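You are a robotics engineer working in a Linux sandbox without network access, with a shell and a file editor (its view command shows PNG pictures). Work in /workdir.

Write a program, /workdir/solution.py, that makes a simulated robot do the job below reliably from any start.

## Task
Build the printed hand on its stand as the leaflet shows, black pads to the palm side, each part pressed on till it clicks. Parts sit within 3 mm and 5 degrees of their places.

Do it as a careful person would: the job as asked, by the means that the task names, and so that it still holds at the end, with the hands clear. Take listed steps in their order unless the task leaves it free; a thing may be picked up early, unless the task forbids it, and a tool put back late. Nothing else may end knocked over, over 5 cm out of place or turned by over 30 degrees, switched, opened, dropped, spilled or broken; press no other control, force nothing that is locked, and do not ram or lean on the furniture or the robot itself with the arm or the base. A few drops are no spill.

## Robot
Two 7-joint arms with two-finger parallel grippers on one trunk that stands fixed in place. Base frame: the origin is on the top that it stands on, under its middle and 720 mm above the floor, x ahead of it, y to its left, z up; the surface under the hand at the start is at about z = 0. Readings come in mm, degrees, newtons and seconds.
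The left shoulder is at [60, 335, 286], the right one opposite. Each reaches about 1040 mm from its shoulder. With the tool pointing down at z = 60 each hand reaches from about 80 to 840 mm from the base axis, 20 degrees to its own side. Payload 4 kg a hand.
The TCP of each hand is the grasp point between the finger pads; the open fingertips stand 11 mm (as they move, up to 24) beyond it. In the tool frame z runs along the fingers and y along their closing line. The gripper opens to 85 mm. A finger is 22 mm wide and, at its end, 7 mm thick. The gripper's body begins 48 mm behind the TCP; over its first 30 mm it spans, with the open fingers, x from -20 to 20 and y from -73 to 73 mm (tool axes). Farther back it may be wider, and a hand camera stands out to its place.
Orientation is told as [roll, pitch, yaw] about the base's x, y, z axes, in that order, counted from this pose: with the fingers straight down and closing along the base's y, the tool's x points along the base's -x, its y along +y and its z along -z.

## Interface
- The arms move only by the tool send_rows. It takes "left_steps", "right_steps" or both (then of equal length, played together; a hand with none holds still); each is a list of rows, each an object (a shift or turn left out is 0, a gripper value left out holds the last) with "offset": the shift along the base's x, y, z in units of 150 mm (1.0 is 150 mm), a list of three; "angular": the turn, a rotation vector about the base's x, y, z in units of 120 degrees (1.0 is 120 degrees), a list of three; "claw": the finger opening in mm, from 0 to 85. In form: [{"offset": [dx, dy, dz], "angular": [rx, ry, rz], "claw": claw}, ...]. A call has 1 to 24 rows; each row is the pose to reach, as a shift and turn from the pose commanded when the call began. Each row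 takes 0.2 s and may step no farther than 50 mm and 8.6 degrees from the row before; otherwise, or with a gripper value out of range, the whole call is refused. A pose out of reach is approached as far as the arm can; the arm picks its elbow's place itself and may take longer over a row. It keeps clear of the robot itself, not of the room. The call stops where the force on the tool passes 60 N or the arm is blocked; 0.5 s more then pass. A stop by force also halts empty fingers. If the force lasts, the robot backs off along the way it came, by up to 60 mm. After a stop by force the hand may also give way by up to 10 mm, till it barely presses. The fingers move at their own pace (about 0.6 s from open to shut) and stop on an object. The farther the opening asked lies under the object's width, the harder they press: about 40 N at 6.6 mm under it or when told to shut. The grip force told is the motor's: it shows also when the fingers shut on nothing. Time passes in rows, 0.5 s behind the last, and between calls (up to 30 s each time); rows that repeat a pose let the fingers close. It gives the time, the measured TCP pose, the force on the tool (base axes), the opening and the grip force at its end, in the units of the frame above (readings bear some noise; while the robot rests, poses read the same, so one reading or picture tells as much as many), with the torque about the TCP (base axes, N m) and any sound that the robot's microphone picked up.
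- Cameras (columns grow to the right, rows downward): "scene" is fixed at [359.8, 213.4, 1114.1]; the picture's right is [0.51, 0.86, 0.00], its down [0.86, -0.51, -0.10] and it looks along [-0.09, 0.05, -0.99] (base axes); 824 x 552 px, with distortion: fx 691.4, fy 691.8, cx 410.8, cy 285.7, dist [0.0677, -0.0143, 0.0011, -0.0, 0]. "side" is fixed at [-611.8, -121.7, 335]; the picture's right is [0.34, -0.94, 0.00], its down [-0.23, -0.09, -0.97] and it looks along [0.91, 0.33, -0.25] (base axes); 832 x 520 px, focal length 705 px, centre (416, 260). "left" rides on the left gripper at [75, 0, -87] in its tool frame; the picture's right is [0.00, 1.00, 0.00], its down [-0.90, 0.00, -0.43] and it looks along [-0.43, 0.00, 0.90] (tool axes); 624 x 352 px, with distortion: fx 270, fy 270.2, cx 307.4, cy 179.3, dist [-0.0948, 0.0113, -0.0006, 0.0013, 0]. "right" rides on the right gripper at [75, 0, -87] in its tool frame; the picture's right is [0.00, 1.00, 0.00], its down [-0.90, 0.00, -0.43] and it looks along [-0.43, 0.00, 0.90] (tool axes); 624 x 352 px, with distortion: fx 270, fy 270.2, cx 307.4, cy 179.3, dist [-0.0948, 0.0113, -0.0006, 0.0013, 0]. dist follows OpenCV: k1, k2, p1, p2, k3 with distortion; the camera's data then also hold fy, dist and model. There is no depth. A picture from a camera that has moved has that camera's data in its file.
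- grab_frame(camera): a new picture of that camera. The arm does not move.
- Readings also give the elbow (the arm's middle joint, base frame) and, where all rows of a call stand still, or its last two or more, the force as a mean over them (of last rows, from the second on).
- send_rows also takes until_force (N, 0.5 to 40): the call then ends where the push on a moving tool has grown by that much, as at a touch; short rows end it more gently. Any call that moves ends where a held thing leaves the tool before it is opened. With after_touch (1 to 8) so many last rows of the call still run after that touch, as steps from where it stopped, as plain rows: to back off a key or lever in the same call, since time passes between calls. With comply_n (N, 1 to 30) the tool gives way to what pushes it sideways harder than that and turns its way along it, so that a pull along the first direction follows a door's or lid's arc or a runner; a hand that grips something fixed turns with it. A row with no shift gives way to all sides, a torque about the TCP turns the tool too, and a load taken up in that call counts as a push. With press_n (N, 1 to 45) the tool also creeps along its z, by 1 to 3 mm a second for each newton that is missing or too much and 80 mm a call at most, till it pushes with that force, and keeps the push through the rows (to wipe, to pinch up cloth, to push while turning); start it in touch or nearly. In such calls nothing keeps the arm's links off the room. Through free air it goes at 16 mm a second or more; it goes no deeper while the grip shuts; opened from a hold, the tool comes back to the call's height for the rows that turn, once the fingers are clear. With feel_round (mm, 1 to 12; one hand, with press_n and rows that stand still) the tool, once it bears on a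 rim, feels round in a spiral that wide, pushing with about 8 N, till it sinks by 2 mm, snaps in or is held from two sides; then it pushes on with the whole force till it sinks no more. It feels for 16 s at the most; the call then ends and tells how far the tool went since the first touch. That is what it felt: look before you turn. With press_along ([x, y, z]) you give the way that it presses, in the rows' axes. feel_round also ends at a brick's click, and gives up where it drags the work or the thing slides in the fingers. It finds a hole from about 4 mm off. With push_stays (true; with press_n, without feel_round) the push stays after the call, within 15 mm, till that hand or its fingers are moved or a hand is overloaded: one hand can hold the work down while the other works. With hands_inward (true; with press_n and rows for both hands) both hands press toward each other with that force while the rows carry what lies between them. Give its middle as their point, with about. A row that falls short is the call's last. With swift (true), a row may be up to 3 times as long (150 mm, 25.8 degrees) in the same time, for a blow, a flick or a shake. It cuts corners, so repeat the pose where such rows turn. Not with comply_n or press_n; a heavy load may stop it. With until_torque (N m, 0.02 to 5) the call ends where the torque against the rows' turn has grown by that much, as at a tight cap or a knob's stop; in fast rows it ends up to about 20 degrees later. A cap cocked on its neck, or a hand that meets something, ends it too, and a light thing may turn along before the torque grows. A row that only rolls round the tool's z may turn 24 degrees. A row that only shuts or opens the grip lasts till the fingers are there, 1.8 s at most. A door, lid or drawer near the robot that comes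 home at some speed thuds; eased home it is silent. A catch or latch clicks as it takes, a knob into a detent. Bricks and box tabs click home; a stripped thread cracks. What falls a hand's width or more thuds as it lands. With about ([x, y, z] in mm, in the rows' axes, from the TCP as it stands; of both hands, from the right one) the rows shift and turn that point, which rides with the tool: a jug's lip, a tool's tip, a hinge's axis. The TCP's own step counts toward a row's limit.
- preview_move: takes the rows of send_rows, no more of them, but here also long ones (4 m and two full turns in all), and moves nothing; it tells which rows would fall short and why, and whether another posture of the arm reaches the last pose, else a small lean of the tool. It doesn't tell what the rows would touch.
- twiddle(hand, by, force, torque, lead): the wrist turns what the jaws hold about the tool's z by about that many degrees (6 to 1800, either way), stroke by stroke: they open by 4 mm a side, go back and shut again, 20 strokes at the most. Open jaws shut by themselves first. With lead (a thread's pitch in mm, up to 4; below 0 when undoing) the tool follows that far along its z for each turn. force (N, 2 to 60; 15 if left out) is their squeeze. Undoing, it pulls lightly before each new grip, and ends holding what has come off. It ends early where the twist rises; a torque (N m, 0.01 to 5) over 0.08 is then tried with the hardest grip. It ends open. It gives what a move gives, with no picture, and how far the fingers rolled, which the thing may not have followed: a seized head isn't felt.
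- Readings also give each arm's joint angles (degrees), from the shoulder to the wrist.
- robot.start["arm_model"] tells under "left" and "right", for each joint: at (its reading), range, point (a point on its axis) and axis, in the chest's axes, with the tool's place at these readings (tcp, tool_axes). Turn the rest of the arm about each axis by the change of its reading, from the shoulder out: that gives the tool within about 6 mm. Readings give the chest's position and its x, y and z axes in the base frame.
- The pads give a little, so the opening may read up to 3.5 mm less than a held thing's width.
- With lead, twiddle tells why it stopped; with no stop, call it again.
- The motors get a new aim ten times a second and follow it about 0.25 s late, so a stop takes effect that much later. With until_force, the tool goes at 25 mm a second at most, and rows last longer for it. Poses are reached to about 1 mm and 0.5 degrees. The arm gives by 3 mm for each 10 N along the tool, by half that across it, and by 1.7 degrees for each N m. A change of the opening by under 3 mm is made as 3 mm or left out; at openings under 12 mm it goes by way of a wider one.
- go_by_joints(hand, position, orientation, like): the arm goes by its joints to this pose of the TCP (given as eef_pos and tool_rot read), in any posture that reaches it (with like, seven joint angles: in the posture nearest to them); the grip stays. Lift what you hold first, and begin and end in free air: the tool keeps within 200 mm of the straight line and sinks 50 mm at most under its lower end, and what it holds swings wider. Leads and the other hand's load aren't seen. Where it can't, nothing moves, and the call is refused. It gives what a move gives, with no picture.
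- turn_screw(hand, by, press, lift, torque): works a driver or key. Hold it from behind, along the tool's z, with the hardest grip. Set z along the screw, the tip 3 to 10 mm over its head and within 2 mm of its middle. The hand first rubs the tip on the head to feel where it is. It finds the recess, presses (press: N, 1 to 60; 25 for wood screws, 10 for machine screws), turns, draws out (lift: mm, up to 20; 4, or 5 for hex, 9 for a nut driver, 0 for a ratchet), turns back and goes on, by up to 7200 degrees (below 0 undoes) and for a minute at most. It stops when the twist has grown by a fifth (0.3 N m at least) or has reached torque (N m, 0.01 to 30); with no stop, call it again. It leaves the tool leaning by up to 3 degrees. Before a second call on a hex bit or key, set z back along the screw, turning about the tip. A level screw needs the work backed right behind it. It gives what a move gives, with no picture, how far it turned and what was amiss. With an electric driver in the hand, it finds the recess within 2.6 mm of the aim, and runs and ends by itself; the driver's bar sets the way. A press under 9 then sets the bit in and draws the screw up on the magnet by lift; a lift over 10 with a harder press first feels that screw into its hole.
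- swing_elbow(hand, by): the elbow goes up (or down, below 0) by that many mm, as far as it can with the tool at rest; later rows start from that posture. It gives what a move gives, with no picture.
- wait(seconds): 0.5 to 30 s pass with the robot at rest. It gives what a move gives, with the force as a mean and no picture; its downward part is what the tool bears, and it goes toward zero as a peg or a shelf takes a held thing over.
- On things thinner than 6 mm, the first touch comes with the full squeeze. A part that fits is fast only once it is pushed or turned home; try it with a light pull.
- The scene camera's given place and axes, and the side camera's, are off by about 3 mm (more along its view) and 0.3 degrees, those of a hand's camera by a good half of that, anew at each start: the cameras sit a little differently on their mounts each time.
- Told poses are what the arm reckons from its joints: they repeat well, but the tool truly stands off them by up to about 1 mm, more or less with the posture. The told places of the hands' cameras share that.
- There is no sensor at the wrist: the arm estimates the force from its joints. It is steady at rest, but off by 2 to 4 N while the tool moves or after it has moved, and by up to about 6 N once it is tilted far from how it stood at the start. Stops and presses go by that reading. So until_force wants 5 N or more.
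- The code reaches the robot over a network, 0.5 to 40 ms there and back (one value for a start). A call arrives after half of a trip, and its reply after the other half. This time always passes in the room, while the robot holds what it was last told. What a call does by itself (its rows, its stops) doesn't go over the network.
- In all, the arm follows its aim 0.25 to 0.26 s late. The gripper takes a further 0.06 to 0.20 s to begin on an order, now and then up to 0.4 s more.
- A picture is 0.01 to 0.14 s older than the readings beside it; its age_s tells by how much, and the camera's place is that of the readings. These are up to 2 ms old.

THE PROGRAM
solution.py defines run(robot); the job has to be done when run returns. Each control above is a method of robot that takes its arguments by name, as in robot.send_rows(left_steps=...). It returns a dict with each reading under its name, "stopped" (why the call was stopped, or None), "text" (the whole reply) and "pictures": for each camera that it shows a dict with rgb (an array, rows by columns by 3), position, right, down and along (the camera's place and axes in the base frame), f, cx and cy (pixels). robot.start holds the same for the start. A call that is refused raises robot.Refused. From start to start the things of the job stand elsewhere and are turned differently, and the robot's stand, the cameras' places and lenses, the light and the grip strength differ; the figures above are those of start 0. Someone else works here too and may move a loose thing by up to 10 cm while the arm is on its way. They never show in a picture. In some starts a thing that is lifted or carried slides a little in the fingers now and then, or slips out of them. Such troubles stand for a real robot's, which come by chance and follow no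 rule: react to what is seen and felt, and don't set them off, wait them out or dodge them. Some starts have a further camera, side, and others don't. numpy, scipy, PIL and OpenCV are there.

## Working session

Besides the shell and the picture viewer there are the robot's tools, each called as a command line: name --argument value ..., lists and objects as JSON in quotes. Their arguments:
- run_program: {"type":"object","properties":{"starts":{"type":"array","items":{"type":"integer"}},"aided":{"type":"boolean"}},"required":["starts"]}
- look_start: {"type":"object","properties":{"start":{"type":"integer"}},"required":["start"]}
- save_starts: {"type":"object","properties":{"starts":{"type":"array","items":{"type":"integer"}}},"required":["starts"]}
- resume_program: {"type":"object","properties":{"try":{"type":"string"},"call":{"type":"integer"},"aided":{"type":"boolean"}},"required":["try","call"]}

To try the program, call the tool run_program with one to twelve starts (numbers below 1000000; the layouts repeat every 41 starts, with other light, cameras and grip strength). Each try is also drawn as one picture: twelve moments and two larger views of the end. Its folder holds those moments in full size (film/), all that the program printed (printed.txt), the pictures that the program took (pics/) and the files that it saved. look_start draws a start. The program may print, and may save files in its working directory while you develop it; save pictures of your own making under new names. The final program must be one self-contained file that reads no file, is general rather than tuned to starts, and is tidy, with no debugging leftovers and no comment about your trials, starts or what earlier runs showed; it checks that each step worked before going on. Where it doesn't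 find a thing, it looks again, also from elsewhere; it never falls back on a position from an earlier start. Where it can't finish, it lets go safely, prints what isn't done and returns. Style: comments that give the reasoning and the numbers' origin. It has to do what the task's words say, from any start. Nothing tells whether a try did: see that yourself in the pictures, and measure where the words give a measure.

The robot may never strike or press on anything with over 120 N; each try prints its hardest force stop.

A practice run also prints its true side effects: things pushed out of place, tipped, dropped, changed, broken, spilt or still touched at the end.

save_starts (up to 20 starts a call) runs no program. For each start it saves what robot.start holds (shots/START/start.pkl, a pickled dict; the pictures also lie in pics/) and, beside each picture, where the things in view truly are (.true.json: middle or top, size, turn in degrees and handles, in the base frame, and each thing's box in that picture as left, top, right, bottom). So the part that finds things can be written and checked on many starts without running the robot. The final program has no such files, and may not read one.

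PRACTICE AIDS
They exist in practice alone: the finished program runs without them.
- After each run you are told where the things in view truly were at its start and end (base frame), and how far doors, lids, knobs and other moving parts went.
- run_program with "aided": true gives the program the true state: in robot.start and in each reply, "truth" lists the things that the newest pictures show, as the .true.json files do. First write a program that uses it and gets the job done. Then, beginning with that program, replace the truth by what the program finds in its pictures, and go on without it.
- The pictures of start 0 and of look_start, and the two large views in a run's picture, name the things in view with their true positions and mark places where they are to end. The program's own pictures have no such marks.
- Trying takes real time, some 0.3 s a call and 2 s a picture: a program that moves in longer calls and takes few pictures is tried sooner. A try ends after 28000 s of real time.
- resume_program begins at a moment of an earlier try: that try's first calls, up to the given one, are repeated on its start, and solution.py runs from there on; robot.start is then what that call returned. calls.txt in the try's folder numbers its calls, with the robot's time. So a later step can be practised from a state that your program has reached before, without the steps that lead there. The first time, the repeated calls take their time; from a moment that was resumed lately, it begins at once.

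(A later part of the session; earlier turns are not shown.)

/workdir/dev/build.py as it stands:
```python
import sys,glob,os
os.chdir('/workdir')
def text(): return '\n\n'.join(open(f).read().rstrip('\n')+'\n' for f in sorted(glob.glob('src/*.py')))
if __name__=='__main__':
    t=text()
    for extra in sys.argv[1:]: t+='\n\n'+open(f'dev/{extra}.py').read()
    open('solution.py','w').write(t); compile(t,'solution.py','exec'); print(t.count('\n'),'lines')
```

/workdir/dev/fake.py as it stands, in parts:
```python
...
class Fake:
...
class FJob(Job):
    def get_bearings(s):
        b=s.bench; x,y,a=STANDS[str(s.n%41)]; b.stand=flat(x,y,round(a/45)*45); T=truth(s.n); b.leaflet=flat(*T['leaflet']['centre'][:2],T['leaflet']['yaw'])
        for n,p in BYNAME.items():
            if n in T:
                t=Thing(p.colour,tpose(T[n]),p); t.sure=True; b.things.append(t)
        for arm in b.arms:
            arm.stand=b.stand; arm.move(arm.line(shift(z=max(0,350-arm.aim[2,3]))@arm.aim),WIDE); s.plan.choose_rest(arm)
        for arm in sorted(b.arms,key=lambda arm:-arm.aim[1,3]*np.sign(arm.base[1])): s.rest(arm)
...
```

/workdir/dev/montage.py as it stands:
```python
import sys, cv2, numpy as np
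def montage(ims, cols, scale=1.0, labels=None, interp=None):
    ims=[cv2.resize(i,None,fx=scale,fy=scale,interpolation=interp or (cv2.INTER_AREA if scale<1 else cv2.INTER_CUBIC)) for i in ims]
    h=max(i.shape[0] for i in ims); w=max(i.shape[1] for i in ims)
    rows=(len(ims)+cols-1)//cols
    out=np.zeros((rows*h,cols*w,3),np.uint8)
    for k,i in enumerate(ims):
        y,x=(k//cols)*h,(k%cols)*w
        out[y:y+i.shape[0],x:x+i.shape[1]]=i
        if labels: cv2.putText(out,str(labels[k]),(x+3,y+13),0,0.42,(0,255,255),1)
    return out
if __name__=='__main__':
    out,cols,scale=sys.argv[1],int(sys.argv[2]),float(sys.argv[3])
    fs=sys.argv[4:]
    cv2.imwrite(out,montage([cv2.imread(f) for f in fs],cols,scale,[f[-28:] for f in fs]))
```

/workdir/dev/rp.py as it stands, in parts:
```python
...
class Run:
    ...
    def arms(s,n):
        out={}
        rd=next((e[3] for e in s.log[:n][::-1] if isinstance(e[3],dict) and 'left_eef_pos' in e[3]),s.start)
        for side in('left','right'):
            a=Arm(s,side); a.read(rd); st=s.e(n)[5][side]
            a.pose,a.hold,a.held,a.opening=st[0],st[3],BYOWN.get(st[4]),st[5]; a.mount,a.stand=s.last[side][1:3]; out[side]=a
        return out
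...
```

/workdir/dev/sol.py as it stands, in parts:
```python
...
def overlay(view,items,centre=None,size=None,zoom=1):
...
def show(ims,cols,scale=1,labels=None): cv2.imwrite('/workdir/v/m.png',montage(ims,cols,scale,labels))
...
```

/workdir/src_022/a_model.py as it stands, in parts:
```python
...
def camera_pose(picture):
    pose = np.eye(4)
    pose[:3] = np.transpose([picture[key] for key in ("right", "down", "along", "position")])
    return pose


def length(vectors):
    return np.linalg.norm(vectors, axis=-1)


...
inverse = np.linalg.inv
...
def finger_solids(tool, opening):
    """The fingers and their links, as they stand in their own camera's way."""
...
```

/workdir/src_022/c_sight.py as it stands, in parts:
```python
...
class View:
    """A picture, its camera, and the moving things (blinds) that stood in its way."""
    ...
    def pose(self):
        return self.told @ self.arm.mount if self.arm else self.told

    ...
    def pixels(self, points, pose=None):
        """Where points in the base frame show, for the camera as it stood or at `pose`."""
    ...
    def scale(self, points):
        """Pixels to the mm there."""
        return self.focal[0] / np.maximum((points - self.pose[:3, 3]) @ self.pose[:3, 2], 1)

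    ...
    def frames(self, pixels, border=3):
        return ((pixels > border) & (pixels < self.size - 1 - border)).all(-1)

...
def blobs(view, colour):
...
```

```bash
cd /workdir && cat src/f_job.py
```

```text
# ------------------------------------------------------------------------ job

TRIES = 12      # at one part; a stop on the bench takes one, and so does each setback
ROUND = 24      # so many looks with the hand cameras cover the whole bench


class Job:
    """The work itself, each step checked before the next."""

    def __init__(self, robot):
        self.bench = Bench(robot)
        self.plan = Planner(self.bench)
        self.lens = {arm: View(robot.start["pictures"][arm.side]) for arm in self.bench.arms}
        self.busy = None        # the arm that is away from its rest
        self.overviews = []     # the first, wide pictures
        self.looks = 0

    # Getting about.

    def rest(self, arm):
        if not self.travel(arm, self.plan.rests[arm][0]):
            raise Setback(f"the {arm.side} arm finds no way to its rest")
        self.busy = None

    def travel(self, arm, goal, opening=None):
        """Takes the hand to the goal, its fingers as narrow as may be; tells if there was a way."""
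        if self.busy not in (arm, None):
            self.rest(self.busy)
        if opening and opening < arm.opening - 3:
            arm.fingers(opening)
        # The robot has its own idea of a clear way; a leg that it refuses is planned round.
        solids, refused = self.plan.obstacles(arm, resting=False), []
        while len(refused) < 4 and (route := self.plan.route(arm, goal, solids, refused)):
            self.busy = arm
            try:
                for pose, joints in route:
                    arm.swing(pose, joints)
            except self.bench.robot.Refused:
                refused.append(np.array([arm.joints, joints]))
                continue
            if opening and opening > arm.opening + 3:
                arm.fingers(opening)
            return True
        return False

    # Finding things.

    def get_bearings(self):
        """Finds the stand and the leaflet, and with them where the arms may go."""
        bench, views = self.bench, self.overviews
        views += [bench.picture(arm) for arm in [None] + bench.arms]
        # At 350 mm the fingers are well above the leaflet, the tallest thing on the bench. An
        # arm may hide the stand, so they draw in and then part till it shows.
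        for turn, draw in ((0, 0), (0, 120), (20, 0)):
            for arm in bench.arms:
                polar = arm.polar(arm.aim[None])
                polar[0, :2] += turn * arm.outward, -draw
                polar[0, 1:3] = np.maximum(polar[0, 1:3], (260, 350))
                arm.move(arm.line(arm.unpolar(polar)[0]), WIDE)
            views += [bench.picture(arm) for arm in [None] + bench.arms]
            found = (pose for pose in map(find_stand, views[-6:]) if pose is not None)
            bench.stand = next(found, None)
            if bench.stand is not None:
                break
        else:
            raise DeadEnd("the stand isn't to be seen")
        bench.leaflet = find_leaflet(views, bench.stand)
        for arm in bench.arms:
            self.plan.choose_rest(arm)

    def get_ready(self):
        """Takes the arms out of the fixed camera's view, and then calibrates their own."""
        bench, views = self.bench, self.overviews
        # The arm that is farther out goes first, so that the other needn't pass it.
        for arm in sorted(bench.arms, key=lambda arm: -arm.aim[1, 3] * arm.outward):
            self.rest(arm)
        views.append(bench.picture())
        bench.leaflet = find_leaflet(views, bench.stand)
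        for view in views[::-1]:
            bench.take_in(view)
        for arm in bench.arms:
            if arm.stand is None:
                self.calibrate(arm)
        views.clear()

    def calibrate(self, arm):
        """Views of the stand from four sides tell how the camera sits, and where the stand is."""
        bench, views = self.bench, []
        sides = np.array([bench.stand @ flat(yaw=yaw) for yaw in range(0, 360, 90)])
        sides = sides[np.argsort(arm.polar(sides @ DOWN)[:, 3])]    # the wrist turns one way
        # Where the hand can't be right over the stand, it gets as near to that as it can.
        shifts = itertools.product((0, -30, 30, -70), (0, -35, 35), (0, 40), (0, -25, 25, -45, 45))
        shifts = np.array([flat(yaw=yaw) @ shift(x + 10, y, z)
                           for x, y, z, yaw in sorted(shifts, key=lambda each: np.abs(each).sum())])
        # The first, high view makes sure of what stands round about before the hand goes low.
        for side, height in zip(sides[[0, 0, 1, 2, 3]], (300, 85, 125, 85, 125)):
            tools = side @ shifts @ shift(z=height) @ DOWN
            tools = tools[self.plan.room_to_look(arm, tools) > 12]
            if any(self.travel(arm, tool, WIDE) for tool in tools[:3]):
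                views.append(bench.picture(arm))
                if len(views) == 1:
                    self.overviews += views
                    bench.leaflet = find_leaflet(self.overviews, bench.stand)
                    bench.take_in(views[0])
        if len(views) < 3:
            raise Setback(f"the {arm.side} hand can't get round the stand")
        solids = [solid for thing in bench.things for solid in thing.solids(1)]
        # The mounts are off by some 2 mm (more along the view) and 0.2 degrees.
        best = fit(views, "white", STAND, bench.stand, (8, 8, 0.7, 0.1, 0.1, 2),
                   (16, 9, 5, 3, 2, 2), solids, (2, 2, 3, 0.2, 0.2, 0.25))
        if best.missed > 0.5:
            raise Setback("the stand doesn't show clearly")
        arm.mount = arm.mount @ best.mount
        arm.stand = shift(z=best.pose[2, 3]) @ flat(*best.pose[:2, 3], yaw_of(best.pose))
        bench.stand = flat(*best.pose[:2, 3], yaw_of(best.pose))
        for view in views[1:]:
            bench.take_in(view)

    def look_from_best(self, spots, worth):
        # Till the palm is found, the fingers stay above its height.
        lowest = 130 if self.bench.loose("white") and not self.bench.coloured("white") else 85
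        for arm, tool in self.plan.best_views(self.lens, spots, worth, lowest, self.busy)[:6]:
            if self.travel(arm, tool, WIDE):
                self.bench.look(arm)
                return True
        return False

    def inspect(self, things):
        """Looks at the things from where their sides show that haven't been seen yet."""
        headings = np.exp(1j * np.radians(range(0, 360, 30)))

        def shown(thing, eyes):
            """How well each side shows; beyond 220 mm a pad gets too small in the picture."""
            away = np.reshape(eyes, (-1, 3)) - thing.middle()
            square = unit(away)[:, :2] @ np.array([headings.real, headings.imag])
            return np.clip(square, 0, 0.65) * np.minimum(220 / length(away), 1)[:, None] ** 2

        def worth(eyes):
            news = [shown(thing, eyes) - 0.9 * shown(thing, thing.eyes).max(0, initial=0)
                    for thing in things]
            return np.maximum(news, 0).sum(2).T

        screens = [self.bench.solids(1, [thing]) for thing in things]
        return self.look_from_best([(thing.extent(solids), solids)
                                    for thing, solids in zip(things, screens)], worth)

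    def search(self):
        """Looks at as much as it can of the bench that is still unseen, the nearer part first."""
        bench, solids = self.bench, self.bench.solids(0)
        points = bench.unseen[distance(bench.unseen, solids) > 10]
        hand = (self.busy or bench.arms[0]).aim
        far = length(points - bench.stand[:3, 3]) + length(points - hand[:3, 3])
        points = points[np.argsort(far + self.plan.chance.uniform(0, 300, len(points)))]
        near, others = points[:25], points[25:]
        if len(near) and not self.look_from_best([(point + PATCH, solids) for point in near],
                                                 lambda eyes: length(eyes[:, None] - near) < 450):
            bench.unseen = others

    def survey(self, part):
        """Looks round till the part is known for sure; at first, till all of them are."""
        bench = self.bench
        for turn in range(5 * ROUND):
            if turn % ROUND == 0:
                bench.unseen = bench.grid(40, 15, 20)
            # Every other round starts afresh, from what the fixed camera shows.
            if turn % (2 * ROUND) == 0:
                if turn:
                    bench.things = [thing for thing in bench.things if thing.colour != part.colour]
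                bench.look()
            wanted = PARTS if self.looks < ROUND and not bench.built else [part]
            colours = {each.colour for each in wanted if not bench.find(each)}
            if not colours:
                return bench.find(part)
            self.looks += 1
            doubtful = [thing for thing in bench.things
                        if not thing.sure and thing.colour in colours and len(thing.eyes) < 12]
            # Now and then it searches even so, lest a stubborn doubt take up all the looks.
            if not (doubtful and turn % 8 < 7 and self.inspect(doubtful)):
                self.search()
        raise DeadEnd(f"the {part.name} isn't to be found")

    # Handling parts.

    def recheck(self, arm, thing):
        """Measures the thing from close by; someone may have moved it meanwhile."""
        view, solids = self.bench.picture(arm), self.bench.solids(0, [thing])
        best = fit([view], thing.colour, thing.part.pieces, thing.pose, on_ground(2, 4), (7, 4, 2),
                   solids)
        if best.missed < 0.6:
            thing.pose = best.pose
        elif screened(thing.extent(solids), view.pose[:3, 3], solids).mean() < 0.3:
            # A fallen part that lies tilted on the plate's edge is placed up to 8 mm wrong from
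            # afar. A wider search mends that; its grip has to be planned anew all the same.
            best = fit([view], thing.colour, thing.part.pieces, thing.pose, on_ground(5, 10),
                       (18, 12, 7, 4, 2), solids)
            thing.pose = best.pose
            if thing.standing() or best.missed > 0.5:
                self.bench.things.remove(thing)
                self.bench.take_in(view)
            raise Setback(f"the {thing.part.name} isn't where it was")

    def lift(self, thing, way):
        """Takes the thing; tells False, with nothing touched, if no route leads to it."""
        arm, part = way.arm, thing.part
        if not self.travel(arm, backed_off(thing.pose @ way.grip.tool), way.opening):
            return False
        self.recheck(arm, thing)
        self.plan.tried.append((part, arm, thing.pose @ way.grip.tool))
        try:
            if arm.touch(thing.pose @ way.grip.tool, 10):
                self.bench.things.remove(thing)
                raise Setback(f"the fingers met something on their way to the {part.name}")
            self.recheck(arm, thing)
            if length((thing.pose @ way.grip.tool - arm.pose)[:3, 3]) > 1.2:
                arm.move(arm.line(thing.pose @ way.grip.tool, step=5))
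            self.bench.things.remove(thing)
            arm.fingers(0)
            # The pads give by up to 3.5 mm; across its corners a link is 3.4 mm wider.
            if not part.width - 4 < arm.opening < way.grip.width + (2 if way.grip.direct else 6):
                arm.fingers(way.opening)
                raise Setback(f"the fingers didn't close squarely on the {part.name}")
            # The jaws centre and square the part; only its place along them stays as it was.
            arm.held, arm.hold = part, inverse(way.grip.tool)
            arm.hold[[0, 2], 3] = (inverse(arm.pose) @ thing.pose)[[0, 2], 3]
        finally:
            arm.move(arm.line(backed_off(arm.aim), step=14))
        return True

    def measure_hold(self, arm):
        """Finds out whether the part has slid in the fingers, and to where."""
        if not arm.holding():
            raise Setback(f"the {arm.held.name} has slipped out")
        pose = find_held(self.bench.picture(arm), arm)
        if pose is not None:
            arm.hold = inverse(arm.pose) @ pose

    def carry(self, arm, pose):
        """Brings the held part to the pose and measures it in the fingers there."""
        if not self.travel(arm, pose @ inverse(arm.hold)):
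            raise Setback(f"no clear way for the {arm.held.name}")
        self.measure_hold(arm)

    def let_go(self, arm, opening):
        arm.fingers(opening)
        arm.held = None
        arm.move(arm.line(backed_off(arm.aim), step=14))

    def set_down(self, arm, pose, opening):
        part = arm.held
        self.carry(arm, backed_off(pose @ inverse(arm.hold)) @ arm.hold)
        if not arm.touch(shift(z=8) @ pose @ inverse(arm.hold), 8):
            arm.touch(raised(shift(z=-6) @ pose @ inverse(arm.hold), 0.5), 6, step=2)
        self.bench.things.append(Thing(part.colour, pose, part))
        self.let_go(arm, opening)
        self.bench.look(arm)

    def press_on(self, arm):
        """Sets the held part on its peg and pushes till it clicks."""
        part = arm.held
        seat = arm.stand @ part.seat

        def tool(height):
            return shift(z=height) @ seat @ inverse(arm.hold)

        def height():
            return (arm.pose @ arm.hold - seat)[2, 3]

        self.carry(arm, shift(z=part.hover) @ seat)
        arm.move(arm.line(tool(part.hover - 3)))
        arm.sounds.clear()
        if not arm.touch(tool(part.socket + 6), 8):
            for _ in range(3):
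                if length((arm.pose - tool(0))[:2, 3]) > 0.6:
                    arm.move([tool(part.socket + 6)])
            arm.touch(tool(-12), 6)
        if height() < -9 and part.under:
            self.bench.built.remove(part.under)
            arm.move(arm.line(tool(part.hover), step=10))
            raise Setback(f"the {part.under.name} has come off again")
        # The peg's chamfer takes up 1.5 mm; farther off, the part comes to rest on its top.
        if part.socket / 2 < height() < part.socket + 5:
            arm.press(20, 1, feel_round=5)
        if not arm.clicked() and height() > part.socket - 3:
            arm.move(arm.line(tool(part.hover), step=10))
            raise Setback(f"the {part.name} doesn't go onto its peg")
        for force in (28, 36):      # push fits take up to 24 N
            if not arm.clicked():
                arm.press(force, 2.4)
        # One that is jammed would pull those under it apart; let go, it rights itself.
        self.let_go(arm, part.width + 12)
        if not arm.clicked():
            self.bench.things.append(Thing(part.colour, seat, part, sure=True))
            raise Setback(f"the {part.name} didn't click")
        self.bench.built.append(part)

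    def move_aside(self, thing, keep_off=None):
        """Puts the thing on a free spot; tells whether there was a way to do that."""
        ways = self.plan.ways_to_lift(thing, grips_for(thing))
        for way, pose in self.plan.stopovers(thing, ways, keep_off):
            goal = backed_off(pose @ way.grip.tool)
            if self.plan.can_carry(thing, way, goal) and self.lift(thing, way):
                self.set_down(way.arm, pose, way.opening)
                return True
        return False

    def add(self, part):
        """One go at the part: presses it on, or first moves it or what is in its way."""
        bench = self.bench
        thing = self.survey(part)
        others = sorted((other for other in bench.things if other.sure and other is not thing),
                        key=lambda other: length(other.middle() - thing.middle()))
        seated = part.solids(bench.stand @ part.seat, 0)
        if any(distance(other.extent([]), seated).min() < 20 and self.move_aside(other)
               for other in others):
            return
        for way in self.plan.direct_ways(thing, self.busy)[:4]:
            goal = shift(z=part.hover) @ way.arm.stand @ part.seat @ way.grip.tool
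            if self.plan.can_carry(thing, way, goal) and self.lift(thing, way):
                self.press_on(way.arm)
                return
        # A leaning hand comes low over the bench for some 130 mm.
        if not (self.move_aside(thing)
                or any(length(other.middle() - thing.middle()) < 130
                       and self.move_aside(other, thing.middle()) for other in others)):
            bench.things.remove(thing)
            raise Setback(f"the {part.name} can't be gripped where it is")

    def empty_hands(self):
        """Stands what a hand still holds on the bench, where it can be looked at afresh."""
        for arm in self.bench.arms:
            part, pose = arm.held, arm.pose @ arm.hold
            if not part:
                continue
            arm.fingers(0)
            if not arm.holding():
                arm.held, seat = None, arm.stand @ part.seat
                if length((pose - seat)[:2, 3]) < 5:    # it may have dropped onto its peg
                    self.bench.things.append(Thing(part.colour, seat, part, sure=True))
                continue
            way = Way(0, arm, Grip(inverse(arm.hold), arm.opening, False), arm.opening + 17)
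            for _, spot in self.plan.stopovers(Thing(part.colour, pose, part), [way]):
                if self.travel(arm, backed_off(spot @ way.grip.tool)):
                    self.set_down(arm, spot, way.opening)
                    break
            else:
                arm.touch(shift(z=-arm.aim[2, 3]) @ arm.aim, 6)
                self.let_go(arm, way.opening)

    def work(self):
        bench = self.bench
        self.get_bearings()
        tries = Counter()
        while bench.missing():
            part = bench.missing()[0]
            tries[part] += 1
            if tries[part] > TRIES:
                raise DeadEnd(f"the {part.name} isn't on after {TRIES} tries")
            try:
                self.empty_hands()
                if any(arm.stand is None for arm in bench.arms):
                    self.get_ready()
                self.add(part)
            except Setback as setback:
                print(f"Setback: {setback}.")

    def withdraw(self):
        self.empty_hands()
        if self.busy:
            self.rest(self.busy)


def run(robot):
    job = Job(robot)
    for stage in (job.work, job.withdraw):
        try:
            stage()
        except (Setback, DeadEnd, robot.Refused) as trouble:
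            print(f"Stopped: {trouble}.")
    left = [part.name for part in job.bench.missing()]
    print("Not pressed on: " + ", ".join(left) + "." if left else "The hand is built.")
```

```bash
cd /workdir && export OMP_NUM_THREADS=1 OPENBLAS_NUM_THREADS=1 && python dev/build.py && awk 'length>100' solution.py | wc -l && python -m pyflakes solution.py 2>&1 | head; cat dev/why.py; cat dev/t18.py; cat dev/seq.py; ls runs | tail -15; ls runs/023_start12300 runs/023_start12300/film; cat runs/023_start12300/printed.txt
```

```text
1863 lines
0
python3.13: No module named pyflakes
from fake import *
class Stop(Exception): pass
def names(s,arm,skip=None):
    b=s.bench; N=['foot','plate','tube','head']+['stand']*3+['leaf']*4+['pillarL']*3+['pillarR']*3
    for p in b.built: N+=['B:'+p.name]*len(p.solids(np.eye(4),0))
    for t in b.things:
        if t is not skip: N+=[t.part.name]*len(t.solids(0))
    return N+['wall']*3+['other']*5
def explain(s,arm,tools,op,skip=None):
    S=s.obstacles(arm,skip); N=names(s,arm,skip); B=gripper_balls(op); P=moved(tools,B[:,:3])
    D=np.array([distance(P,[x])-B[:,3] for x in S]); i,j,k=np.unravel_index(D.argmin(),D.shape)
    q,g=arm.posture(tools); L=np.array([s.link_room(arm,q,[x]).min() for x in S]); p=arm.polar(tools[:1])[0].round().astype(int)
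    return f"{arm.side[0]} r{p[1]} tw{p[3]}"+(f" hand {D.min():.1f} {N[i]} {B[k].round().astype(int).tolist()}" if D.min()<0 else '')+(f" link {L.min():.0f} {N[L.argmin()]}" if L.min()<0 else '')+('' if g.all() else ' X')
add=Job.add
def add2(s,part):
    try: add(s,part)
    except Setback as e:
        t=s.bench.find(part); o=f'{s.n} {e} '
        if t:
            o+=f'{len(s.plan.ways_to_lift(t,grips_for(t)))} {xyyaw(t.pose).round()}'
            o+='\n   '+' | '.join(explain(s.plan,a,np.array([shift(z=z)@a.stand@part.seat@g.tool for z in(0,30,65)]),part.width+12) for a in s.bench.arms for g in part.grips if g.direct and lean_of(g.tool)<1)
        else: o+=str([a.polar(a.aim[None])[0].round().tolist() for a in s.bench.arms])
        raise Stop(o)
Job.add=add2
def g2(n):
    try: return go(int(n))
    except Stop as e: return str(e)
from multiprocessing import Pool
for l in Pool(2).imap(g2,sys.argv[1:]): print(l,flush=True)
from fake import *
import os,resource
d='/workdir/runs/023_start12318'
r=Fake(18); j=FJob(r); j.n=18; j.log=['']; j.get_bearings(); b=j.bench; b.things=[]; b.unseen=b.grid(40,15,20)
mem=lambda:resource.getrusage(0).ru_maxrss//1024
print('mem',mem())
for f in sorted(glob.glob(d+'/pics/*.json')):
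    n=int(os.path.basename(f)[:3]); side=os.path.basename(f)[4:-5]
    if n<11: continue
    pic=dict(json.load(open(f)),rgb=cv2.imread(f[:-4]+'png')[...,::-1]); t=time.time()
    if side=='scene': v=View(pic,b.arms[0].solids(0)+b.arms[1].solids(0))
    else: a=b.arms[side=='right']; v=View(pic,finger_solids(camera_pose(pic)@inverse(a.camera),85),a)
    b.take_in(v)
    if n<15: find_stand(v); print('stand',mem()); find_leaflet([v],b.stand); print('leaf',mem())
print(n,round(time.time()-t,1),mem(),[(t.colour,t.middle().round()[:2]) for t in b.things if not t.sure],len(b.things))
b.look=lambda *a:None
j.search(); print(mem())
# compact call list of an unlogged run: seq.py RUN from to (call numbers)
import json,glob,os,sys
def calls(d):
    d='/workdir/runs/'+d; L=[l.split() for l in open(d+'/calls.txt')]
    it=iter([f for f in sorted(glob.glob(d+'/pics/*.json'),key=lambda f:int(os.path.basename(f).split('_')[0])) if not os.path.basename(f).startswith('000')]); out=[]; t0=0
    for l in L:
        s='%s%.0f'%(l[3][0],float(l[1])-t0)+'!'*(len(l)>4); t0=float(l[1])
        if l[3]=='grab_frame':
            f=next(it); j=json.load(open(f)); b=os.path.basename(f)
            s=b[:5]+('' if b[4]=='s' else str([round(x) for x in j['position']]).replace(' ',''))
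        out.append(s)
    return out
if __name__=='__main__': print(' '.join(calls(sys.argv[1])[int(sys.argv[2]):int(sys.argv[3])]))
022_start8225
022_start8226
022_start8237
023_start12300
023_start12305
023_start12307
023_start12309
023_start12311
023_start12318
023_start12321
023_start12322
023_start12323
023_start12324
023_start12327
023_start12329
runs/023_start12300:
calls.txt
film
film.png
pics
printed.txt
solution.py

runs/023_start12300/film:
00_0s.png
01_70s.png
02_125s.png
03_261s.png
04_453s.png
05_573s.png
06_663s.png
07_803s.png
08_1117s.png
09_1533s.png
10_1638s.png
11_1849s.png
Setback: stopped (left hand): the held thing left the tool; the commanded pose is now the measured one.
Setback: stopped (left hand): the held thing left the tool; the commanded pose is now the measured one.
Stopped: the short green link isn't to be found.
Not pressed on: short green link, short blue link, yellow fingertip, orange fingertip, green fingertip, blue fingertip.
```

```bash
cd /workdir && cat dev/fake.py dev/t56.py dev/lie.py dev/hook.py dev/mk.sh dev/drop.py
```

```text
"""kinematic fake robot + fake perception, to try the planner on all layouts"""
import sol
from sol import *
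STANDS=json.load(open('/workdir/dev/stands.json'))
class Fake:
    class Refused(Exception): pass
    def __init__(s,n):
        s.start=start(n); s.a={h:Arm(s,h) for h in('left','right')}; s.clock=0; s.joints=0
    def reply(s):
        r={'stopped':None}
        for h,a in s.a.items():
            r[h+'_eef_pos']=a.pose[:3,3].copy(); r[h+'_tool_rot']=Rotation.from_matrix((a.pose@DOWN)[:3,:3]).as_euler('xyz',degrees=True); r[h+'_joint angles']=a.joints; r[h+'_grip_width']=a.opening
        return r
    def send_rows(s,left_steps=None,right_steps=None,**kw):
        a=s.a['left' if left_steps else 'right']; p0=a.pose
        for r in left_steps or right_steps:
            p=spin(np.array(r['angular'])*120)@p0; p[:3,3]=p0[:3,3]+np.array(r['offset'])*150
            assert length((p-a.pose)[:3,3])<50 and length(spin_of(p@inverse(a.pose)))<8.6,(length((p-a.pose)[:3,3]),length(spin_of(p@inverse(a.pose))))
            a.pose=p; a.joints=a.follow(a.joints[None],p[None])[0][0]; s.clock+=.2
            if 'claw' in r: a.opening=r['claw'] or s.width
        s.clock+=.5
        r=s.reply()
        if 'press_n' in kw: r['heard']='snap'
        return r
    def go_by_joints(s,hand,like,position,orientation):
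        a=s.a[hand]; s.clock+=.8+np.abs(a.joints-like).max()/20; a.joints=np.array(like); s.joints+=1
        a.pose=shift(*position); a.pose[:3,:3]=Rotation.from_euler('xyz',orientation,degrees=True).as_matrix()@DOWN[:3,:3]; return s.reply()
class FJob(Job):
    def get_bearings(s):
        b=s.bench; x,y,a=STANDS[str(s.n%41)]; b.stand=flat(x,y,round(a/45)*45); T=truth(s.n); b.leaflet=flat(*T['leaflet']['centre'][:2],T['leaflet']['yaw'])
        for n,p in BYNAME.items():
            if n in T:
                t=Thing(p.colour,tpose(T[n]),p); t.sure=True; b.things.append(t)
        for arm in b.arms:
            arm.stand=b.stand; arm.move(arm.line(shift(z=max(0,350-arm.aim[2,3]))@arm.aim),WIDE); s.plan.choose_rest(arm)
        for arm in sorted(b.arms,key=lambda arm:-arm.aim[1,3]*np.sign(arm.base[1])): s.rest(arm)
    def survey(s,part):
        for t in s.bench.things: t.sure=True
        s.bench.robot.width=part.width
        return s.bench.find(part)
    def add(s,part):
        if not s.survey(part): s.bench.built.append(part); s.log.append('?'); return
        Job.add(s,part)
    def recover(s): raise RuntimeError
    def recheck(s,*a): pass
    def measure_hold(s,*a): return 0
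    def sits(s,*a): return True
    def travel(s,*a,**k):
        r=Job.travel(s,*a,**k)
        if not r: s.log[-1]+='!'
        return r
    def lift(s,t,w):
        s.bench.robot.width=w.grip.width
        s.log.append(w.arm.side[0]+('%d'%round(lean_of(w.grip.tool)) if lean_of(w.grip.tool)>1 else '')+('s' if w.grip.width>t.part.width+1 else '')+('' if w.cost<106 else '(%d)'%w.cost)); return Job.lift(s,t,w)
    def set_down(s,*a): s.log[-1]+='>'; Job.set_down(s,*a)
def go(n):
    r=Fake(n); j=FJob(r); j.n=n; j.log=['']; j.bench.look=lambda *a:None; t=time.time()
    sol.print=lambda *a:j.log.append(str(a[0])) if str(a[0]) not in j.log else None
    try: j.work()
    except (Setback,RuntimeError,AssertionError) as e: j.log.append(repr(e))
    return f'{n} built {len(j.bench.built)} t={r.clock:.0f} J{r.joints} cpu={time.time()-t:.0f} '+' '.join(x for x in j.log if len(x)>1)[:170]
if __name__=='__main__':
    from multiprocessing import Pool
    for l in Pool(2).imap(go,[int(a) for a in sys.argv[1:]] or range(41)): print(l,flush=True)
_touch=Arm.touch
Arm.touch=lambda a,goal,force,step=5:_touch(a,shift(z=12)@goal if (force,step)==(6,5) else goal,force,step)
from rp import *
r=Run('018_start56'); b=bench_of(r); b.built=PARTS[:7]; part=PARTS[7]
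p=Planner(b)
for a in b.arms: p.choose_rest(a)
t=r.T(r.grabs[-1][0])[TN[part.name]]; print(t)
c=np.array(t['centre']); yaw=np.degrees(np.arctan2(c[1]-291,c[0]-11))
P=shift(*c)@flat(yaw=yaw+90)@spin([90,0,0])@flat(yaw=45)@shift(z=-part.height/2); print(P.round(2))
th=Thing('yellow',P,part,True); b.things=[th]
G=grips_for(th); plain=P@np.array([g.tool for g in G])
for a in b.arms:
  S=p.obstacles(a,th)
  for back in (0,7):
   for dx in (0,6,-6):
    T=raised(backed_off(plain@shift(dx),back))
    J,good=a.posture(T); lr=p.link_room(a,J,S)
    hr=np.array([p.hand_room(T[k],g.width+10,S) for k,g in enumerate(G)])
    ok=good&(lr>0); k=np.where(ok,hr,-99).argmax()
    print(a.side,back,dx,ok.sum(),'best',hr[k].round(1),'lean',lean_of(T[k]).round(),'w',round(G[k].width),'any',hr.max().round(1))
from fake import *
def one(seed):
    g=np.random.default_rng(seed); n=seed%41; r=Fake(n); j=FJob(r); j.n=n; j.log=['']; j.bench.look=lambda *a:None; t0=time.time()
    j.get_bearings(); b=j.bench; k=g.integers(1,15); part=PARTS[k]; b.built=PARTS[:k]
    old=b.find(part); src=old.middle() if old else b.stand[:3,3]
    b.things=[t for t in b.things if t.part not in PARTS[:k+1]]
    S=b.solids(0); del S[5]
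    while True:
        c=src+g.uniform()*(b.stand[:3,3]-src)+g.normal(0,70,3); c[2]=HALF+ground_at(b.stand,c); roll=g.integers(8)*45; c[2]+=1.7*(roll%90>0)
        P=shift(*c)@flat(yaw=g.uniform(0,360))@spin([90,0,0])@flat(yaw=roll)@shift(*-part.middle)
        ax=moved(P,[(0,0,z) for z in np.linspace(6,part.top-4,5)]); a=moved(inverse(b.stand),[c])[0,:2]
        if distance(ax,S).min()>10 and (c[2]>14 or distance(ax*(1,1,.5),b.solids(0)).min()>9) and (a>TABLE_LOW+10).all() and (a<TABLE_HIGH).all(): break
    b.things.append(Thing(part.colour,P,part)); gap=distance(ax*(1,1,.5),b.solids(0,b.things[-1:])).min()
    try:
        for i in range(6):
            j.add(part)
            if part in b.built: break
    except (Setback,AssertionError) as e: j.log.append(repr(e)[-30:])
    return part in b.built,f'{seed} {part.name} {c.round()} st{a.round()} gap{gap:.0f} cpu{time.time()-t0:.0f} '+' '.join(j.log)
if __name__=='__main__':
    from multiprocessing import Pool
    for ok,l in Pool(2).imap(one,[int(a) for a in sys.argv[1:]]): print('ok' if ok else 'FAIL',l[:150],flush=True)
# ---- development hook
import pickle, sys, time, traceback
np.set_printoptions(suppress=True,precision=1,linewidth=200)
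_TN={'palm':'white palm','thumb link':'red thumb link','thumb tip':'red thumb tip'}
class _Spy:
    def __init__(s,r):
        s._r=r; s.start=r.start; s.Refused=r.Refused; s.n=0; s.log=[]; s.T={}; s.tag=''; s.clock=0; s._note(r.start); s.extra={}
    def _note(s,r):
        for t in r.get('truth') or []: s.T[t['name']]=t
        s.clock=r.get('clock',s.clock)
    def __getattr__(s,name):
        f=getattr(s._r,name)
        def call(**k):
            s.n+=1
            try: r=f(**k)
            except s.Refused as e:
                _p('REFUSED',name,e,k if name=='go_by_joints' else ''); s.log.append((s.n,name,k,str(e),s.tag,{})); raise
            s._note(r); c={a:b for a,b in r.items() if a not in('pictures','text')}; c['T']=dict(s.T)
            if name=='grab_frame': c['cam']={a:b for a,b in r['pictures'][k['camera']].items() if a!='rgb'}
            s.log.append((s.n,name,k,c,s.tag,{a.side:(a.pose,a.mount,a.stand,a.hold,a.held and a.held.name,a.opening) for a in _J.bench.arms}))
            odd={a:b for a,b in c.items() if b is not None and not a.startswith(('left_','right_','chest','clock','truth','stopped in','T','cam','taken','left joints','right joints'))}
            odd.pop('stops so far',0)
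            if odd and 'as much as' not in str(odd) and 'it sank' not in str(odd): _p('  reply',name,str(odd).replace('; the commanded pose is now the measured one','')[:230])
            return r
        return call
def _p(*a): print(f'[{_S.n} {_S.clock:.0f}]',*a,file=_out,flush=True)
def _err(part,pose):
    t=_S.T.get(_TN.get(part.name,part.name))
    if not t: return ''
    c=moved(pose,[(14.3*(part is PALM),0,part.height/2)])[0]
    return f"err{(c-t['centre'])@pose[:3,:3]} yaw{wrap(yaw_of(pose)-t['yaw']):.0f} tilt{np.degrees(np.arccos(min(1,pose[2,2]))):.0f}/{t['tilt']}"
def _wrap(cls,name,after):
    f=getattr(cls,name)
    def g(self,*a,**k):
        old=_S.tag; _S.tag=name
        try: r=f(self,*a,**k)
        except Setback as e:
            if name in('add','get_bearings','empty_hands'): _p('SETBACK',e)
            raise
        finally: _S.tag=old
        m=after(self,r,*a)
        if m: _p(name,m)
        return r
    setattr(cls,name,g)
def _six(p): return np.r_[p[:3,3],spin_of(p)]
_fit=fit
def fit(*a,**k):
    global _F
    _F=_fit(*a,**k); return _F
def _things(j): return ' '.join(t.colour[0]+(str(t.part.step) if t.part else '')+'?%d,%d'%tuple(t.pose[:2,3]) for t in j.bench.things if not t.sure)+f' sure {sum(t.sure for t in j.bench.things)}+{len(j.bench.built)}'
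def _surv(j,r,part):
    if part is PALM:
        for t in j.bench.things:
            if t.sure: _p('   ',t.part.name,_err(t.part,t.pose),len(t.eyes))
    return part.name+' '+_things(j)
_wrap(Job,'calibrate',lambda j,r,arm,*a:f"{arm.side} mount {_six(arm.mount).round(2).tolist()} stand {_six(arm.stand).round(2).tolist()} leaflet {_six(inverse(flat(*_S.T['leaflet']['centre'][:2],_S.T['leaflet']['yaw']))@j.bench.leaflet) if 'leaflet' in _S.T else ''} {_things(j)}")
_wrap(Job,'survey',_surv)
_wrap(Job,'inspect',lambda j,r,*a:f'{r} {j.busy and j.busy.side} '+_things(j))
_wrap(Job,'search',lambda j,r,*a:f'{r} {len(j.bench.unseen)} '+_things(j))
_wrap(Job,'recheck',lambda j,r,arm,t:f'{_err(t.part,t.pose)} {_F[2]:.2f}')
_wrap(Job,'measure_hold',lambda j,r,arm:f'{_err(arm.held,arm.pose@arm.hold)} {_F[2]:.2f} change {_six(inverse(_S.log[-1][5][arm.side][3])@arm.hold)[[0,2,4]]} w{arm.opening}')
_wrap(Job,'lift',lambda j,r,t,w:f'{r} {t.part.name} {w.arm.side} lean{lean_of(w.grip.tool):.0f}/{lean_of(w.arm.pose):.0f} wid{w.grip.width:.0f} open{w.opening} cost{w.cost:.0f} w{w.arm.opening}')
_wrap(Job,'set_down',lambda j,r,*a:_things(j))
_wrap(Job,'press_on',lambda j,r,arm:f'{j.bench.built[-1].name} {_err(j.bench.built[-1],arm.stand@j.bench.built[-1].seat)}')
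_wrap(Job,'add',lambda *a:None); _wrap(Job,'empty_hands',lambda *a:None)
def _at(a,r,*x):
    if a.held and _S.tag=='press_on' and r is not False: return f"{str(r)[-5:] if len(str(r))<9 else 'FEEL'} at {(inverse(a.stand@a.held.seat)@a.pose@a.hold)[:3,3]} F{_S.log[-1][3][a.side+'_wrist_force']}"
_wrap(Arm,'touch',_at); _wrap(Arm,'press',_at)
_run=run
def run(robot):
    global _S,_J,_out,Job
    _out=open('out.txt','w'); _S=_Spy(robot); _J=Job(_S); t=time.time()
    try:
        Job=lambda r:_J; _run(_S)
    except BaseException as e: traceback.print_exc(file=_out); print('CRASH',repr(e))
    print('built',len(_J.bench.built),'clock',_S.clock,'real',round(time.time()-t),'cpu',round(time.process_time()))
    pickle.dump(_S.log,open('log.pkl','wb')); pickle.dump({k:v for k,v in robot.start.items()},open('start.pkl','wb')); _out.close()
#!/bin/bash
cd /workdir; python dev/build.py hook; [ -n "$1" ] && (echo "_PALM=$1"; cat dev/drop.py) >> solution.py; sed -i 's/print(f"Setback: {setback}.")/pass/; s/"Not pressed on: " + ", ".join(left) + "."/"Not on: "+left[0]/' solution.py
# ---- forced drops (practice only)
_carry=Job.carry; _dropped=set()
def _carry2(j,arm,pose):
    g=np.random.default_rng(_S.n); part=arm.held
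    if _S.tag=='press_on' and part not in _dropped and (part is PALM)==_PALM and (_PALM or g.uniform()<0.45):
        _dropped.add(part); goal=pose@inverse(arm.hold)
        if g.uniform()<0.2 and not _PALM: _carry(j,arm,pose); arm.move(arm.line(shift(z=-g.uniform(0,45))@pose@inverse(arm.hold)))
        else:
            route=j.plan.route(arm,goal,j.plan.obstacles(arm,resting=False)); k=g.integers(len(route))
            for p,q in route[:k]: arm.swing(p,q)
            q=arm.joints+g.uniform(0.1,0.85)*(route[k][1]-arm.joints); arm.swing(arm.forward(q[None])[0][0]@spin([0,g.uniform(-8,8),0]),q)
        arm.fingers(part.width+10); arm.fingers(0); _p('DROPPED',part.name,arm.pose[:3,3]); raise Setback('dropped')
    _carry(j,arm,pose)
Job.carry=_carry2
_survey=Job.survey
def _survey2(j,part):
    try: return _survey(j,part)
    except Setback as e:
        if 'to be found' in str(e): raise RuntimeError(e)
        raise
Job.survey=_survey2
_add=Job.add
def _add2(j,part):
    if _PALM and part is not PALM: raise RuntimeError('enough')
    _add(j,part)
Job.add=_add2
```

```bash
cd /workdir && export OMP_NUM_THREADS=1 OPENBLAS_NUM_THREADS=1 && cd dev && cat sol.py && python - <<'E'
import sol
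from sol import *
import os
d='/workdir/runs/023_start12300'
P=np.array([[76,-283,9.]])
out=[]
for f in sorted(glob.glob(d+'/pics/*.json'),key=lambda f:int(os.path.basename(f).split('_')[0])):
    n=int(os.path.basename(f).split('_')[0])
    if n<60: continue
    pic=dict(json.load(open(f)),rgb=cv2.imread(f[:-4]+'png')[...,::-1])
    v=View(pic); px=v.pixels(P)[0]
    if v.frames(px[None])[0] and (P[0]-v.pose[:3,3])@v.pose[:3,2]>0:
        bl=[b for b in blobs(v,'green') if length(b.pixel-px)<40]
        out.append((os.path.basename(f),v.pose[:3,3].round().tolist(),px.round().tolist(),[int(b.area) for b in bl],round(float(v.scale(P[0])),2)))
for o in out: print(*o)
E
```

```text
import sys,glob,json,pickle,time
sys.path.insert(0,'/workdir/dev')
for _f in sorted(glob.glob('/workdir/src/*.py')): exec(compile(open(_f).read(),_f,'exec'))
from montage import montage
from lay import truth
np.set_printoptions(suppress=True,precision=2,linewidth=190)
def start(s): return pickle.load(open(f'/workdir/shots/{s}/start.pkl','rb'))
def xyyaw(p): return np.r_[p[:2,3],yaw_of(p)]
def six(p): return np.r_[p[:3,3],spin_of(p)]
def overlay(view,items,centre=None,size=None,zoom=1):
    im=np.clip(view.rgb[...,::-1],0,255).astype(np.uint8); o=np.zeros(2)
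    if centre is not None:
        c=view.pixels([centre])[0]; o=np.round(c)-size//2
        im=cv2.warpAffine(im,np.float32([[1,0,-o[0]],[0,1,-o[1]]]),(size,size))
    im=cv2.resize(im,None,fx=zoom,fy=zoom,interpolation=cv2.INTER_CUBIC)
    for pieces,pose,col in items:
        pts,n,sg=rim(view,view.pose,pieces,pose)
        if not len(pts): continue
        P=moved(pose,pts)
        for p,ok in zip((view.pixels(P)-o+.5)*zoom-.5,view.shows(P)):
            x,y=np.round(p).astype(int)
            if ok and 0<=x<im.shape[1] and 0<=y<im.shape[0]: im[y:y+1+(zoom<2),x:x+1+(zoom<2)]=col
    return im
def show(ims,cols,scale=1,labels=None): cv2.imwrite('/workdir/v/m.png',montage(ims,cols,scale,labels))
BYNAME={{'palm':'white palm','thumb link':'red thumb link','thumb tip':'red thumb tip'}.get(p.name,p.name):p for p in PARTS}
def tpose(t): return shift(z=t['foot_top_z'][0] if 'foot_top_z' in t else 0)@flat(*t['centre'][:2],t['yaw'])@shift(-14.3*('palm' in t['name']))
082_left.json [272.0, 506.0, 123.0] [147.0, 300.0] [] 0.42
087_right.json [-186.0, -114.0, 166.0] [306.0, 290.0] [] 0.84
107_scene.json [418.0, 256.0, 1105.0] [35.0, 361.0] [] 0.58
126_scene.json [418.0, 256.0, 1105.0] [35.0, 361.0] [] 0.58
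144_scene.json [418.0, 256.0, 1105.0] [35.0, 361.0] [] 0.58
166_scene.json [418.0, 256.0, 1105.0] [35.0, 361.0] [] 0.58
170_right.json [287.0, -100.0, 153.0] [283.0, 289.0] [] 0.93
172_right.json [278.0, -109.0, 100.0] [282.0, 334.0] [] 1.12
178_right.json [305.0, -22.0, 153.0] [254.0, 311.0] [] 0.82
183_right.json [305.0, -22.0, 154.0] [254.0, 311.0] [] 0.82
184_scene.json [418.0, 256.0, 1105.0] [35.0, 361.0] [] 0.58
189_right.json [137.0, -56.0, 140.0] [46.0, 132.0] [] 1.49
207_scene.json [418.0, 256.0, 1105.0] [35.0, 361.0] [] 0.58
225_scene.json [418.0, 256.0, 1105.0] [35.0, 361.0] [] 0.58
242_scene.json [418.0, 256.0, 1105.0] [35.0, 361.0] [] 0.58
260_scene.json [418.0, 256.0, 1105.0] [35.0, 361.0] [] 0.58
284_scene.json [418.0, 256.0, 1105.0] [35.0, 361.0] [] 0.58
302_scene.json [418.0, 256.0, 1105.0] [35.0, 361.0] [] 0.58
321_scene.json [418.0, 256.0, 1105.0] [35.0, 361.0] [] 0.58
332_scene.json [418.0, 256.0, 1105.0] [35.0, 361.0] [] 0.58
337_left.json [213.0, 133.0, 179.0] [265.0, 241.0] [] 0.6
339_left.json [248.0, -70.0, 124.0] [86.0, 195.0] [] 1.22
344_left.json [171.0, -136.0, 180.0] [332.0, 51.0] [] 1.23
346_left.json [154.0, -172.0, 141.0] [343.0, 51.0] [] 1.6
352_scene.json [418.0, 256.0, 1105.0] [35.0, 361.0] [164] 0.58
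355_left.json [118.0, -76.0, 123.0] [336.0, 207.0] [579] 1.14
357_left.json [54.0, -105.0, 137.0] [521.0, 115.0] [1128] 1.63
360_left.json [510.0, 413.0, 126.0] [355.0, 310.0] [44] 0.37
366_left.json [62.0, -92.0, 124.0] [498.0, 157.0] [974] 1.51
369_left.json [-52.0, -245.0, 182.0] [97.0, 55.0] [864] 1.74
375_right.json [267.0, -238.0, 237.0] [339.0, 179.0] [301] 0.9
377_right.json [281.0, 100.0, 348.0] [472.0, 264.0] [117] 0.6
390_left.json [-37.0, -190.0, 176.0] [144.0, 188.0] [733] 1.44
393_left.json [134.0, -75.0, 122.0] [97.0, 167.0] [958] 1.44
399_right.json [220.0, -201.0, 137.0] [186.0, 142.0] [981] 1.43
408_left.json [505.0, 479.0, 122.0] [355.0, 313.0] [39] 0.35
411_left.json [72.0, -95.0, 122.0] [481.0, 163.0] [940] 1.48
415_left.json [-72.0, -251.0, 193.0] [118.0, 138.0] [569] 1.42
428_left.json [31.0, -137.0, 172.0] [549.0, 98.0] [1167] 1.73
434_right.json [358.0, -133.0, 361.0] [538.0, 99.0] [264] 0.8
442_right.json [50.0, -121.0, 139.0] [354.0, 159.0] [744] 1.31
444_right.json [206.0, -168.0, 146.0] [439.0, 138.0] [907] 1.38
446_right.json [18.0, -132.0, 127.0] [393.0, 162.0] [869] 1.41
448_right.json [-101.0, -186.0, 214.0] [223.0, 115.0] [359] 1.01
451_right.json [238.0, -220.0, 164.0] [352.0, 142.0] [609] 1.19
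464_right.json [-88.0, -154.0, 145.0] [223.0, 177.0] [520] 1.14
468_right.json [219.0, -180.0, 164.0] [340.0, 145.0] [623] 1.17
470_right.json [191.0, -168.0, 128.0] [247.0, 165.0] [935] 1.37
480_right.json [126.0, -123.0, 140.0] [248.0, 158.0] [785] 1.3
482_right.json [-109.0, -201.0, 155.0] [218.0, 163.0] [489] 1.14
491_left.json [523.0, 485.0, 127.0] [428.0, 307.0] [] 0.36
494_left.json [-66.0, -229.0, 172.0] [112.0, 168.0] [751] 1.52
497_left.json [203.0, -194.0, 196.0] [521.0, 145.0] [848] 1.46
499_left.json [85.0, -132.0, 161.0] [528.0, 98.0] [1234] 1.72
503_left.json [-206.0, 108.0, 228.0] [343.0, 303.0] [127] 0.57
504_scene.json [418.0, 256.0, 1105.0] [35.0, 361.0] [164] 0.58
511_left.json [57.0, -129.0, 173.0] [172.0, 155.0] [738] 1.35
518_left.json [436.0, 496.0, 124.0] [603.0, 280.0] [] 0.52
523_left.json [-50.0, -253.0, 173.0] [93.0, 72.0] [898] 1.8
526_left.json [180.0, -190.0, 192.0] [507.0, 87.0] [938] 1.55
540_left.json [405.0, 483.0, 138.0] [419.0, 300.0] [] 0.38
544_left.json [-37.0, -172.0, 173.0] [126.0, 126.0] [806] 1.47
547_left.json [106.0, -144.0, 129.0] [115.0, 95.0] [1569] 1.88
558_left.json [27.0, -126.0, 126.0] [501.0, 126.0] [1238] 1.7
561_left.json [-86.0, -237.0, 173.0] [72.0, 143.0] [787] 1.59
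570_left.json [-8.0, -161.0, 177.0] [82.0, 99.0] [1042] 1.68
576_right.json [286.0, -210.0, 135.0] [229.0, 196.0] [567] 1.11
590_left.json [113.0, -142.0, 177.0] [537.0, 87.0] [1199] 1.71
592_left.json [-106.0, -218.0, 173.0] [86.0, 200.0] [682] 1.43
602_left.json [126.0, -135.0, 174.0] [458.0, 215.0] [816] 1.38
604_left.json [121.0, 55.0, 383.0] [455.0, 288.0] [] 0.65
607_left.json [106.0, -104.0, 126.0] [518.0, 135.0] [1188] 1.64
611_right.json [275.0, -246.0, 135.0] [88.0, 138.0] [1038] 1.52
620_left.json [41.0, -126.0, 173.0] [73.0, 78.0] [1102] 1.7
625_right.json [217.0, -181.0, 138.0] [265.0, 168.0] [770] 1.26
637_left.json [426.0, 542.0, 137.0] [311.0, 312.0] [126] 0.33
641_left.json [28.0, -142.0, 127.0] [508.0, 103.0] [1477] 1.86
646_right.json [235.0, -280.0, 189.0] [529.0, 151.0] [837] 1.5
655_right.json [130.0, -104.0, 161.0] [164.0, 128.0] [772] 1.3
658_right.json [145.0, 170.0, 321.0] [293.0, 252.0] [105] 0.51
659_scene.json [418.0, 256.0, 1105.0] [35.0, 361.0] [162] 0.58
665_right.json [164.0, -106.0, 127.0] [452.0, 175.0] [880] 1.33
673_left.json [354.0, 476.0, 128.0] [110.0, 292.0] [61] 0.45
677_left.json [-59.0, -220.0, 179.0] [85.0, 106.0] [845] 1.64
679_left.json [170.0, -174.0, 172.0] [530.0, 109.0] [1180] 1.7
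686_left.json [375.0, 557.0, 138.0] [406.0, 306.0] [45] 0.35
690_left.json [57.0, -131.0, 149.0] [479.0, 159.0] [1005] 1.56
694_left.json [-64.0, -263.0, 190.0] [121.0, 127.0] [568] 1.47
696_left.json [-39.0, -249.0, 172.0] [103.0, 48.0] [984] 1.87
702_right.json [243.0, -146.0, 124.0] [455.0, 188.0] [815] 1.27
711_left.json [289.0, 536.0, 131.0] [145.0, 299.0] [] 0.4
714_left.json [62.0, -126.0, 171.0] [537.0, 82.0] [1143] 1.69
716_left.json [-53.0, -215.0, 172.0] [98.0, 135.0] [873] 1.62
725_left.json [-14.0, -175.0, 177.0] [85.0, 80.0] [1073] 1.73
730_right.json [238.0, -206.0, 135.0] [403.0, 165.0] [794] 1.31
732_right.json [324.0, -277.0, 270.0] [450.0, 222.0] [268] 0.86
```

View /workdir/runs/023_start12300/film/11_1849s.png

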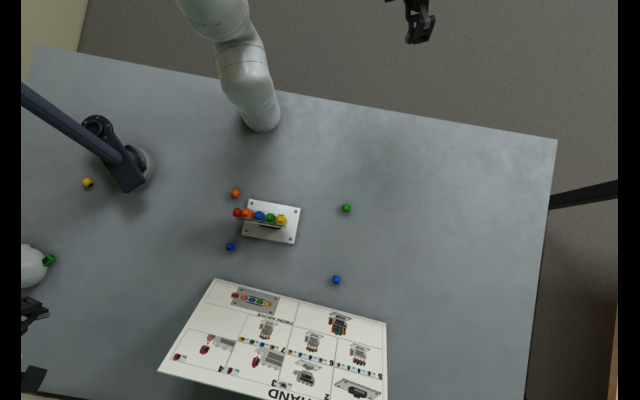

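```bash
cd /workdir && export OMP_NUM_THREADS=1 OPENBLAS_NUM_THREADS=1 && cd dev && cat > t00.py <<'E'
from fake import *
import os
d='/workdir/runs/023_start12300/pics/'
r=Fake(0); j=FJob(r); j.n=0; j.log=['']; j.get_bearings(); b=j.bench
def view(name):
    f=d+name+'.json'; pic=dict(json.load(open(f)),rgb=cv2.imread(f[:-4]+'png')[...,::-1]); side=name.split('_')[1]
    if side=='scene': return View(pic)
    a=b.arms[side=='right']; return View(pic,finger_solids(camera_pose(pic)@inverse(a.camera),85),a)
N='355_left 357_left 366_left 369_left 375_right 390_left 393_left 399_right 411_left 428_left 442_right 444_right'.split()
if __name__=='__main__':
    c=np.array([76,-283,9.])
    ims=[]
    for n in N:
        v=view(n); ims.append(overlay(v,[],c,130,2))
    show(ims,4,1,N)
E
python t00.py
```

```text
(no output)
```

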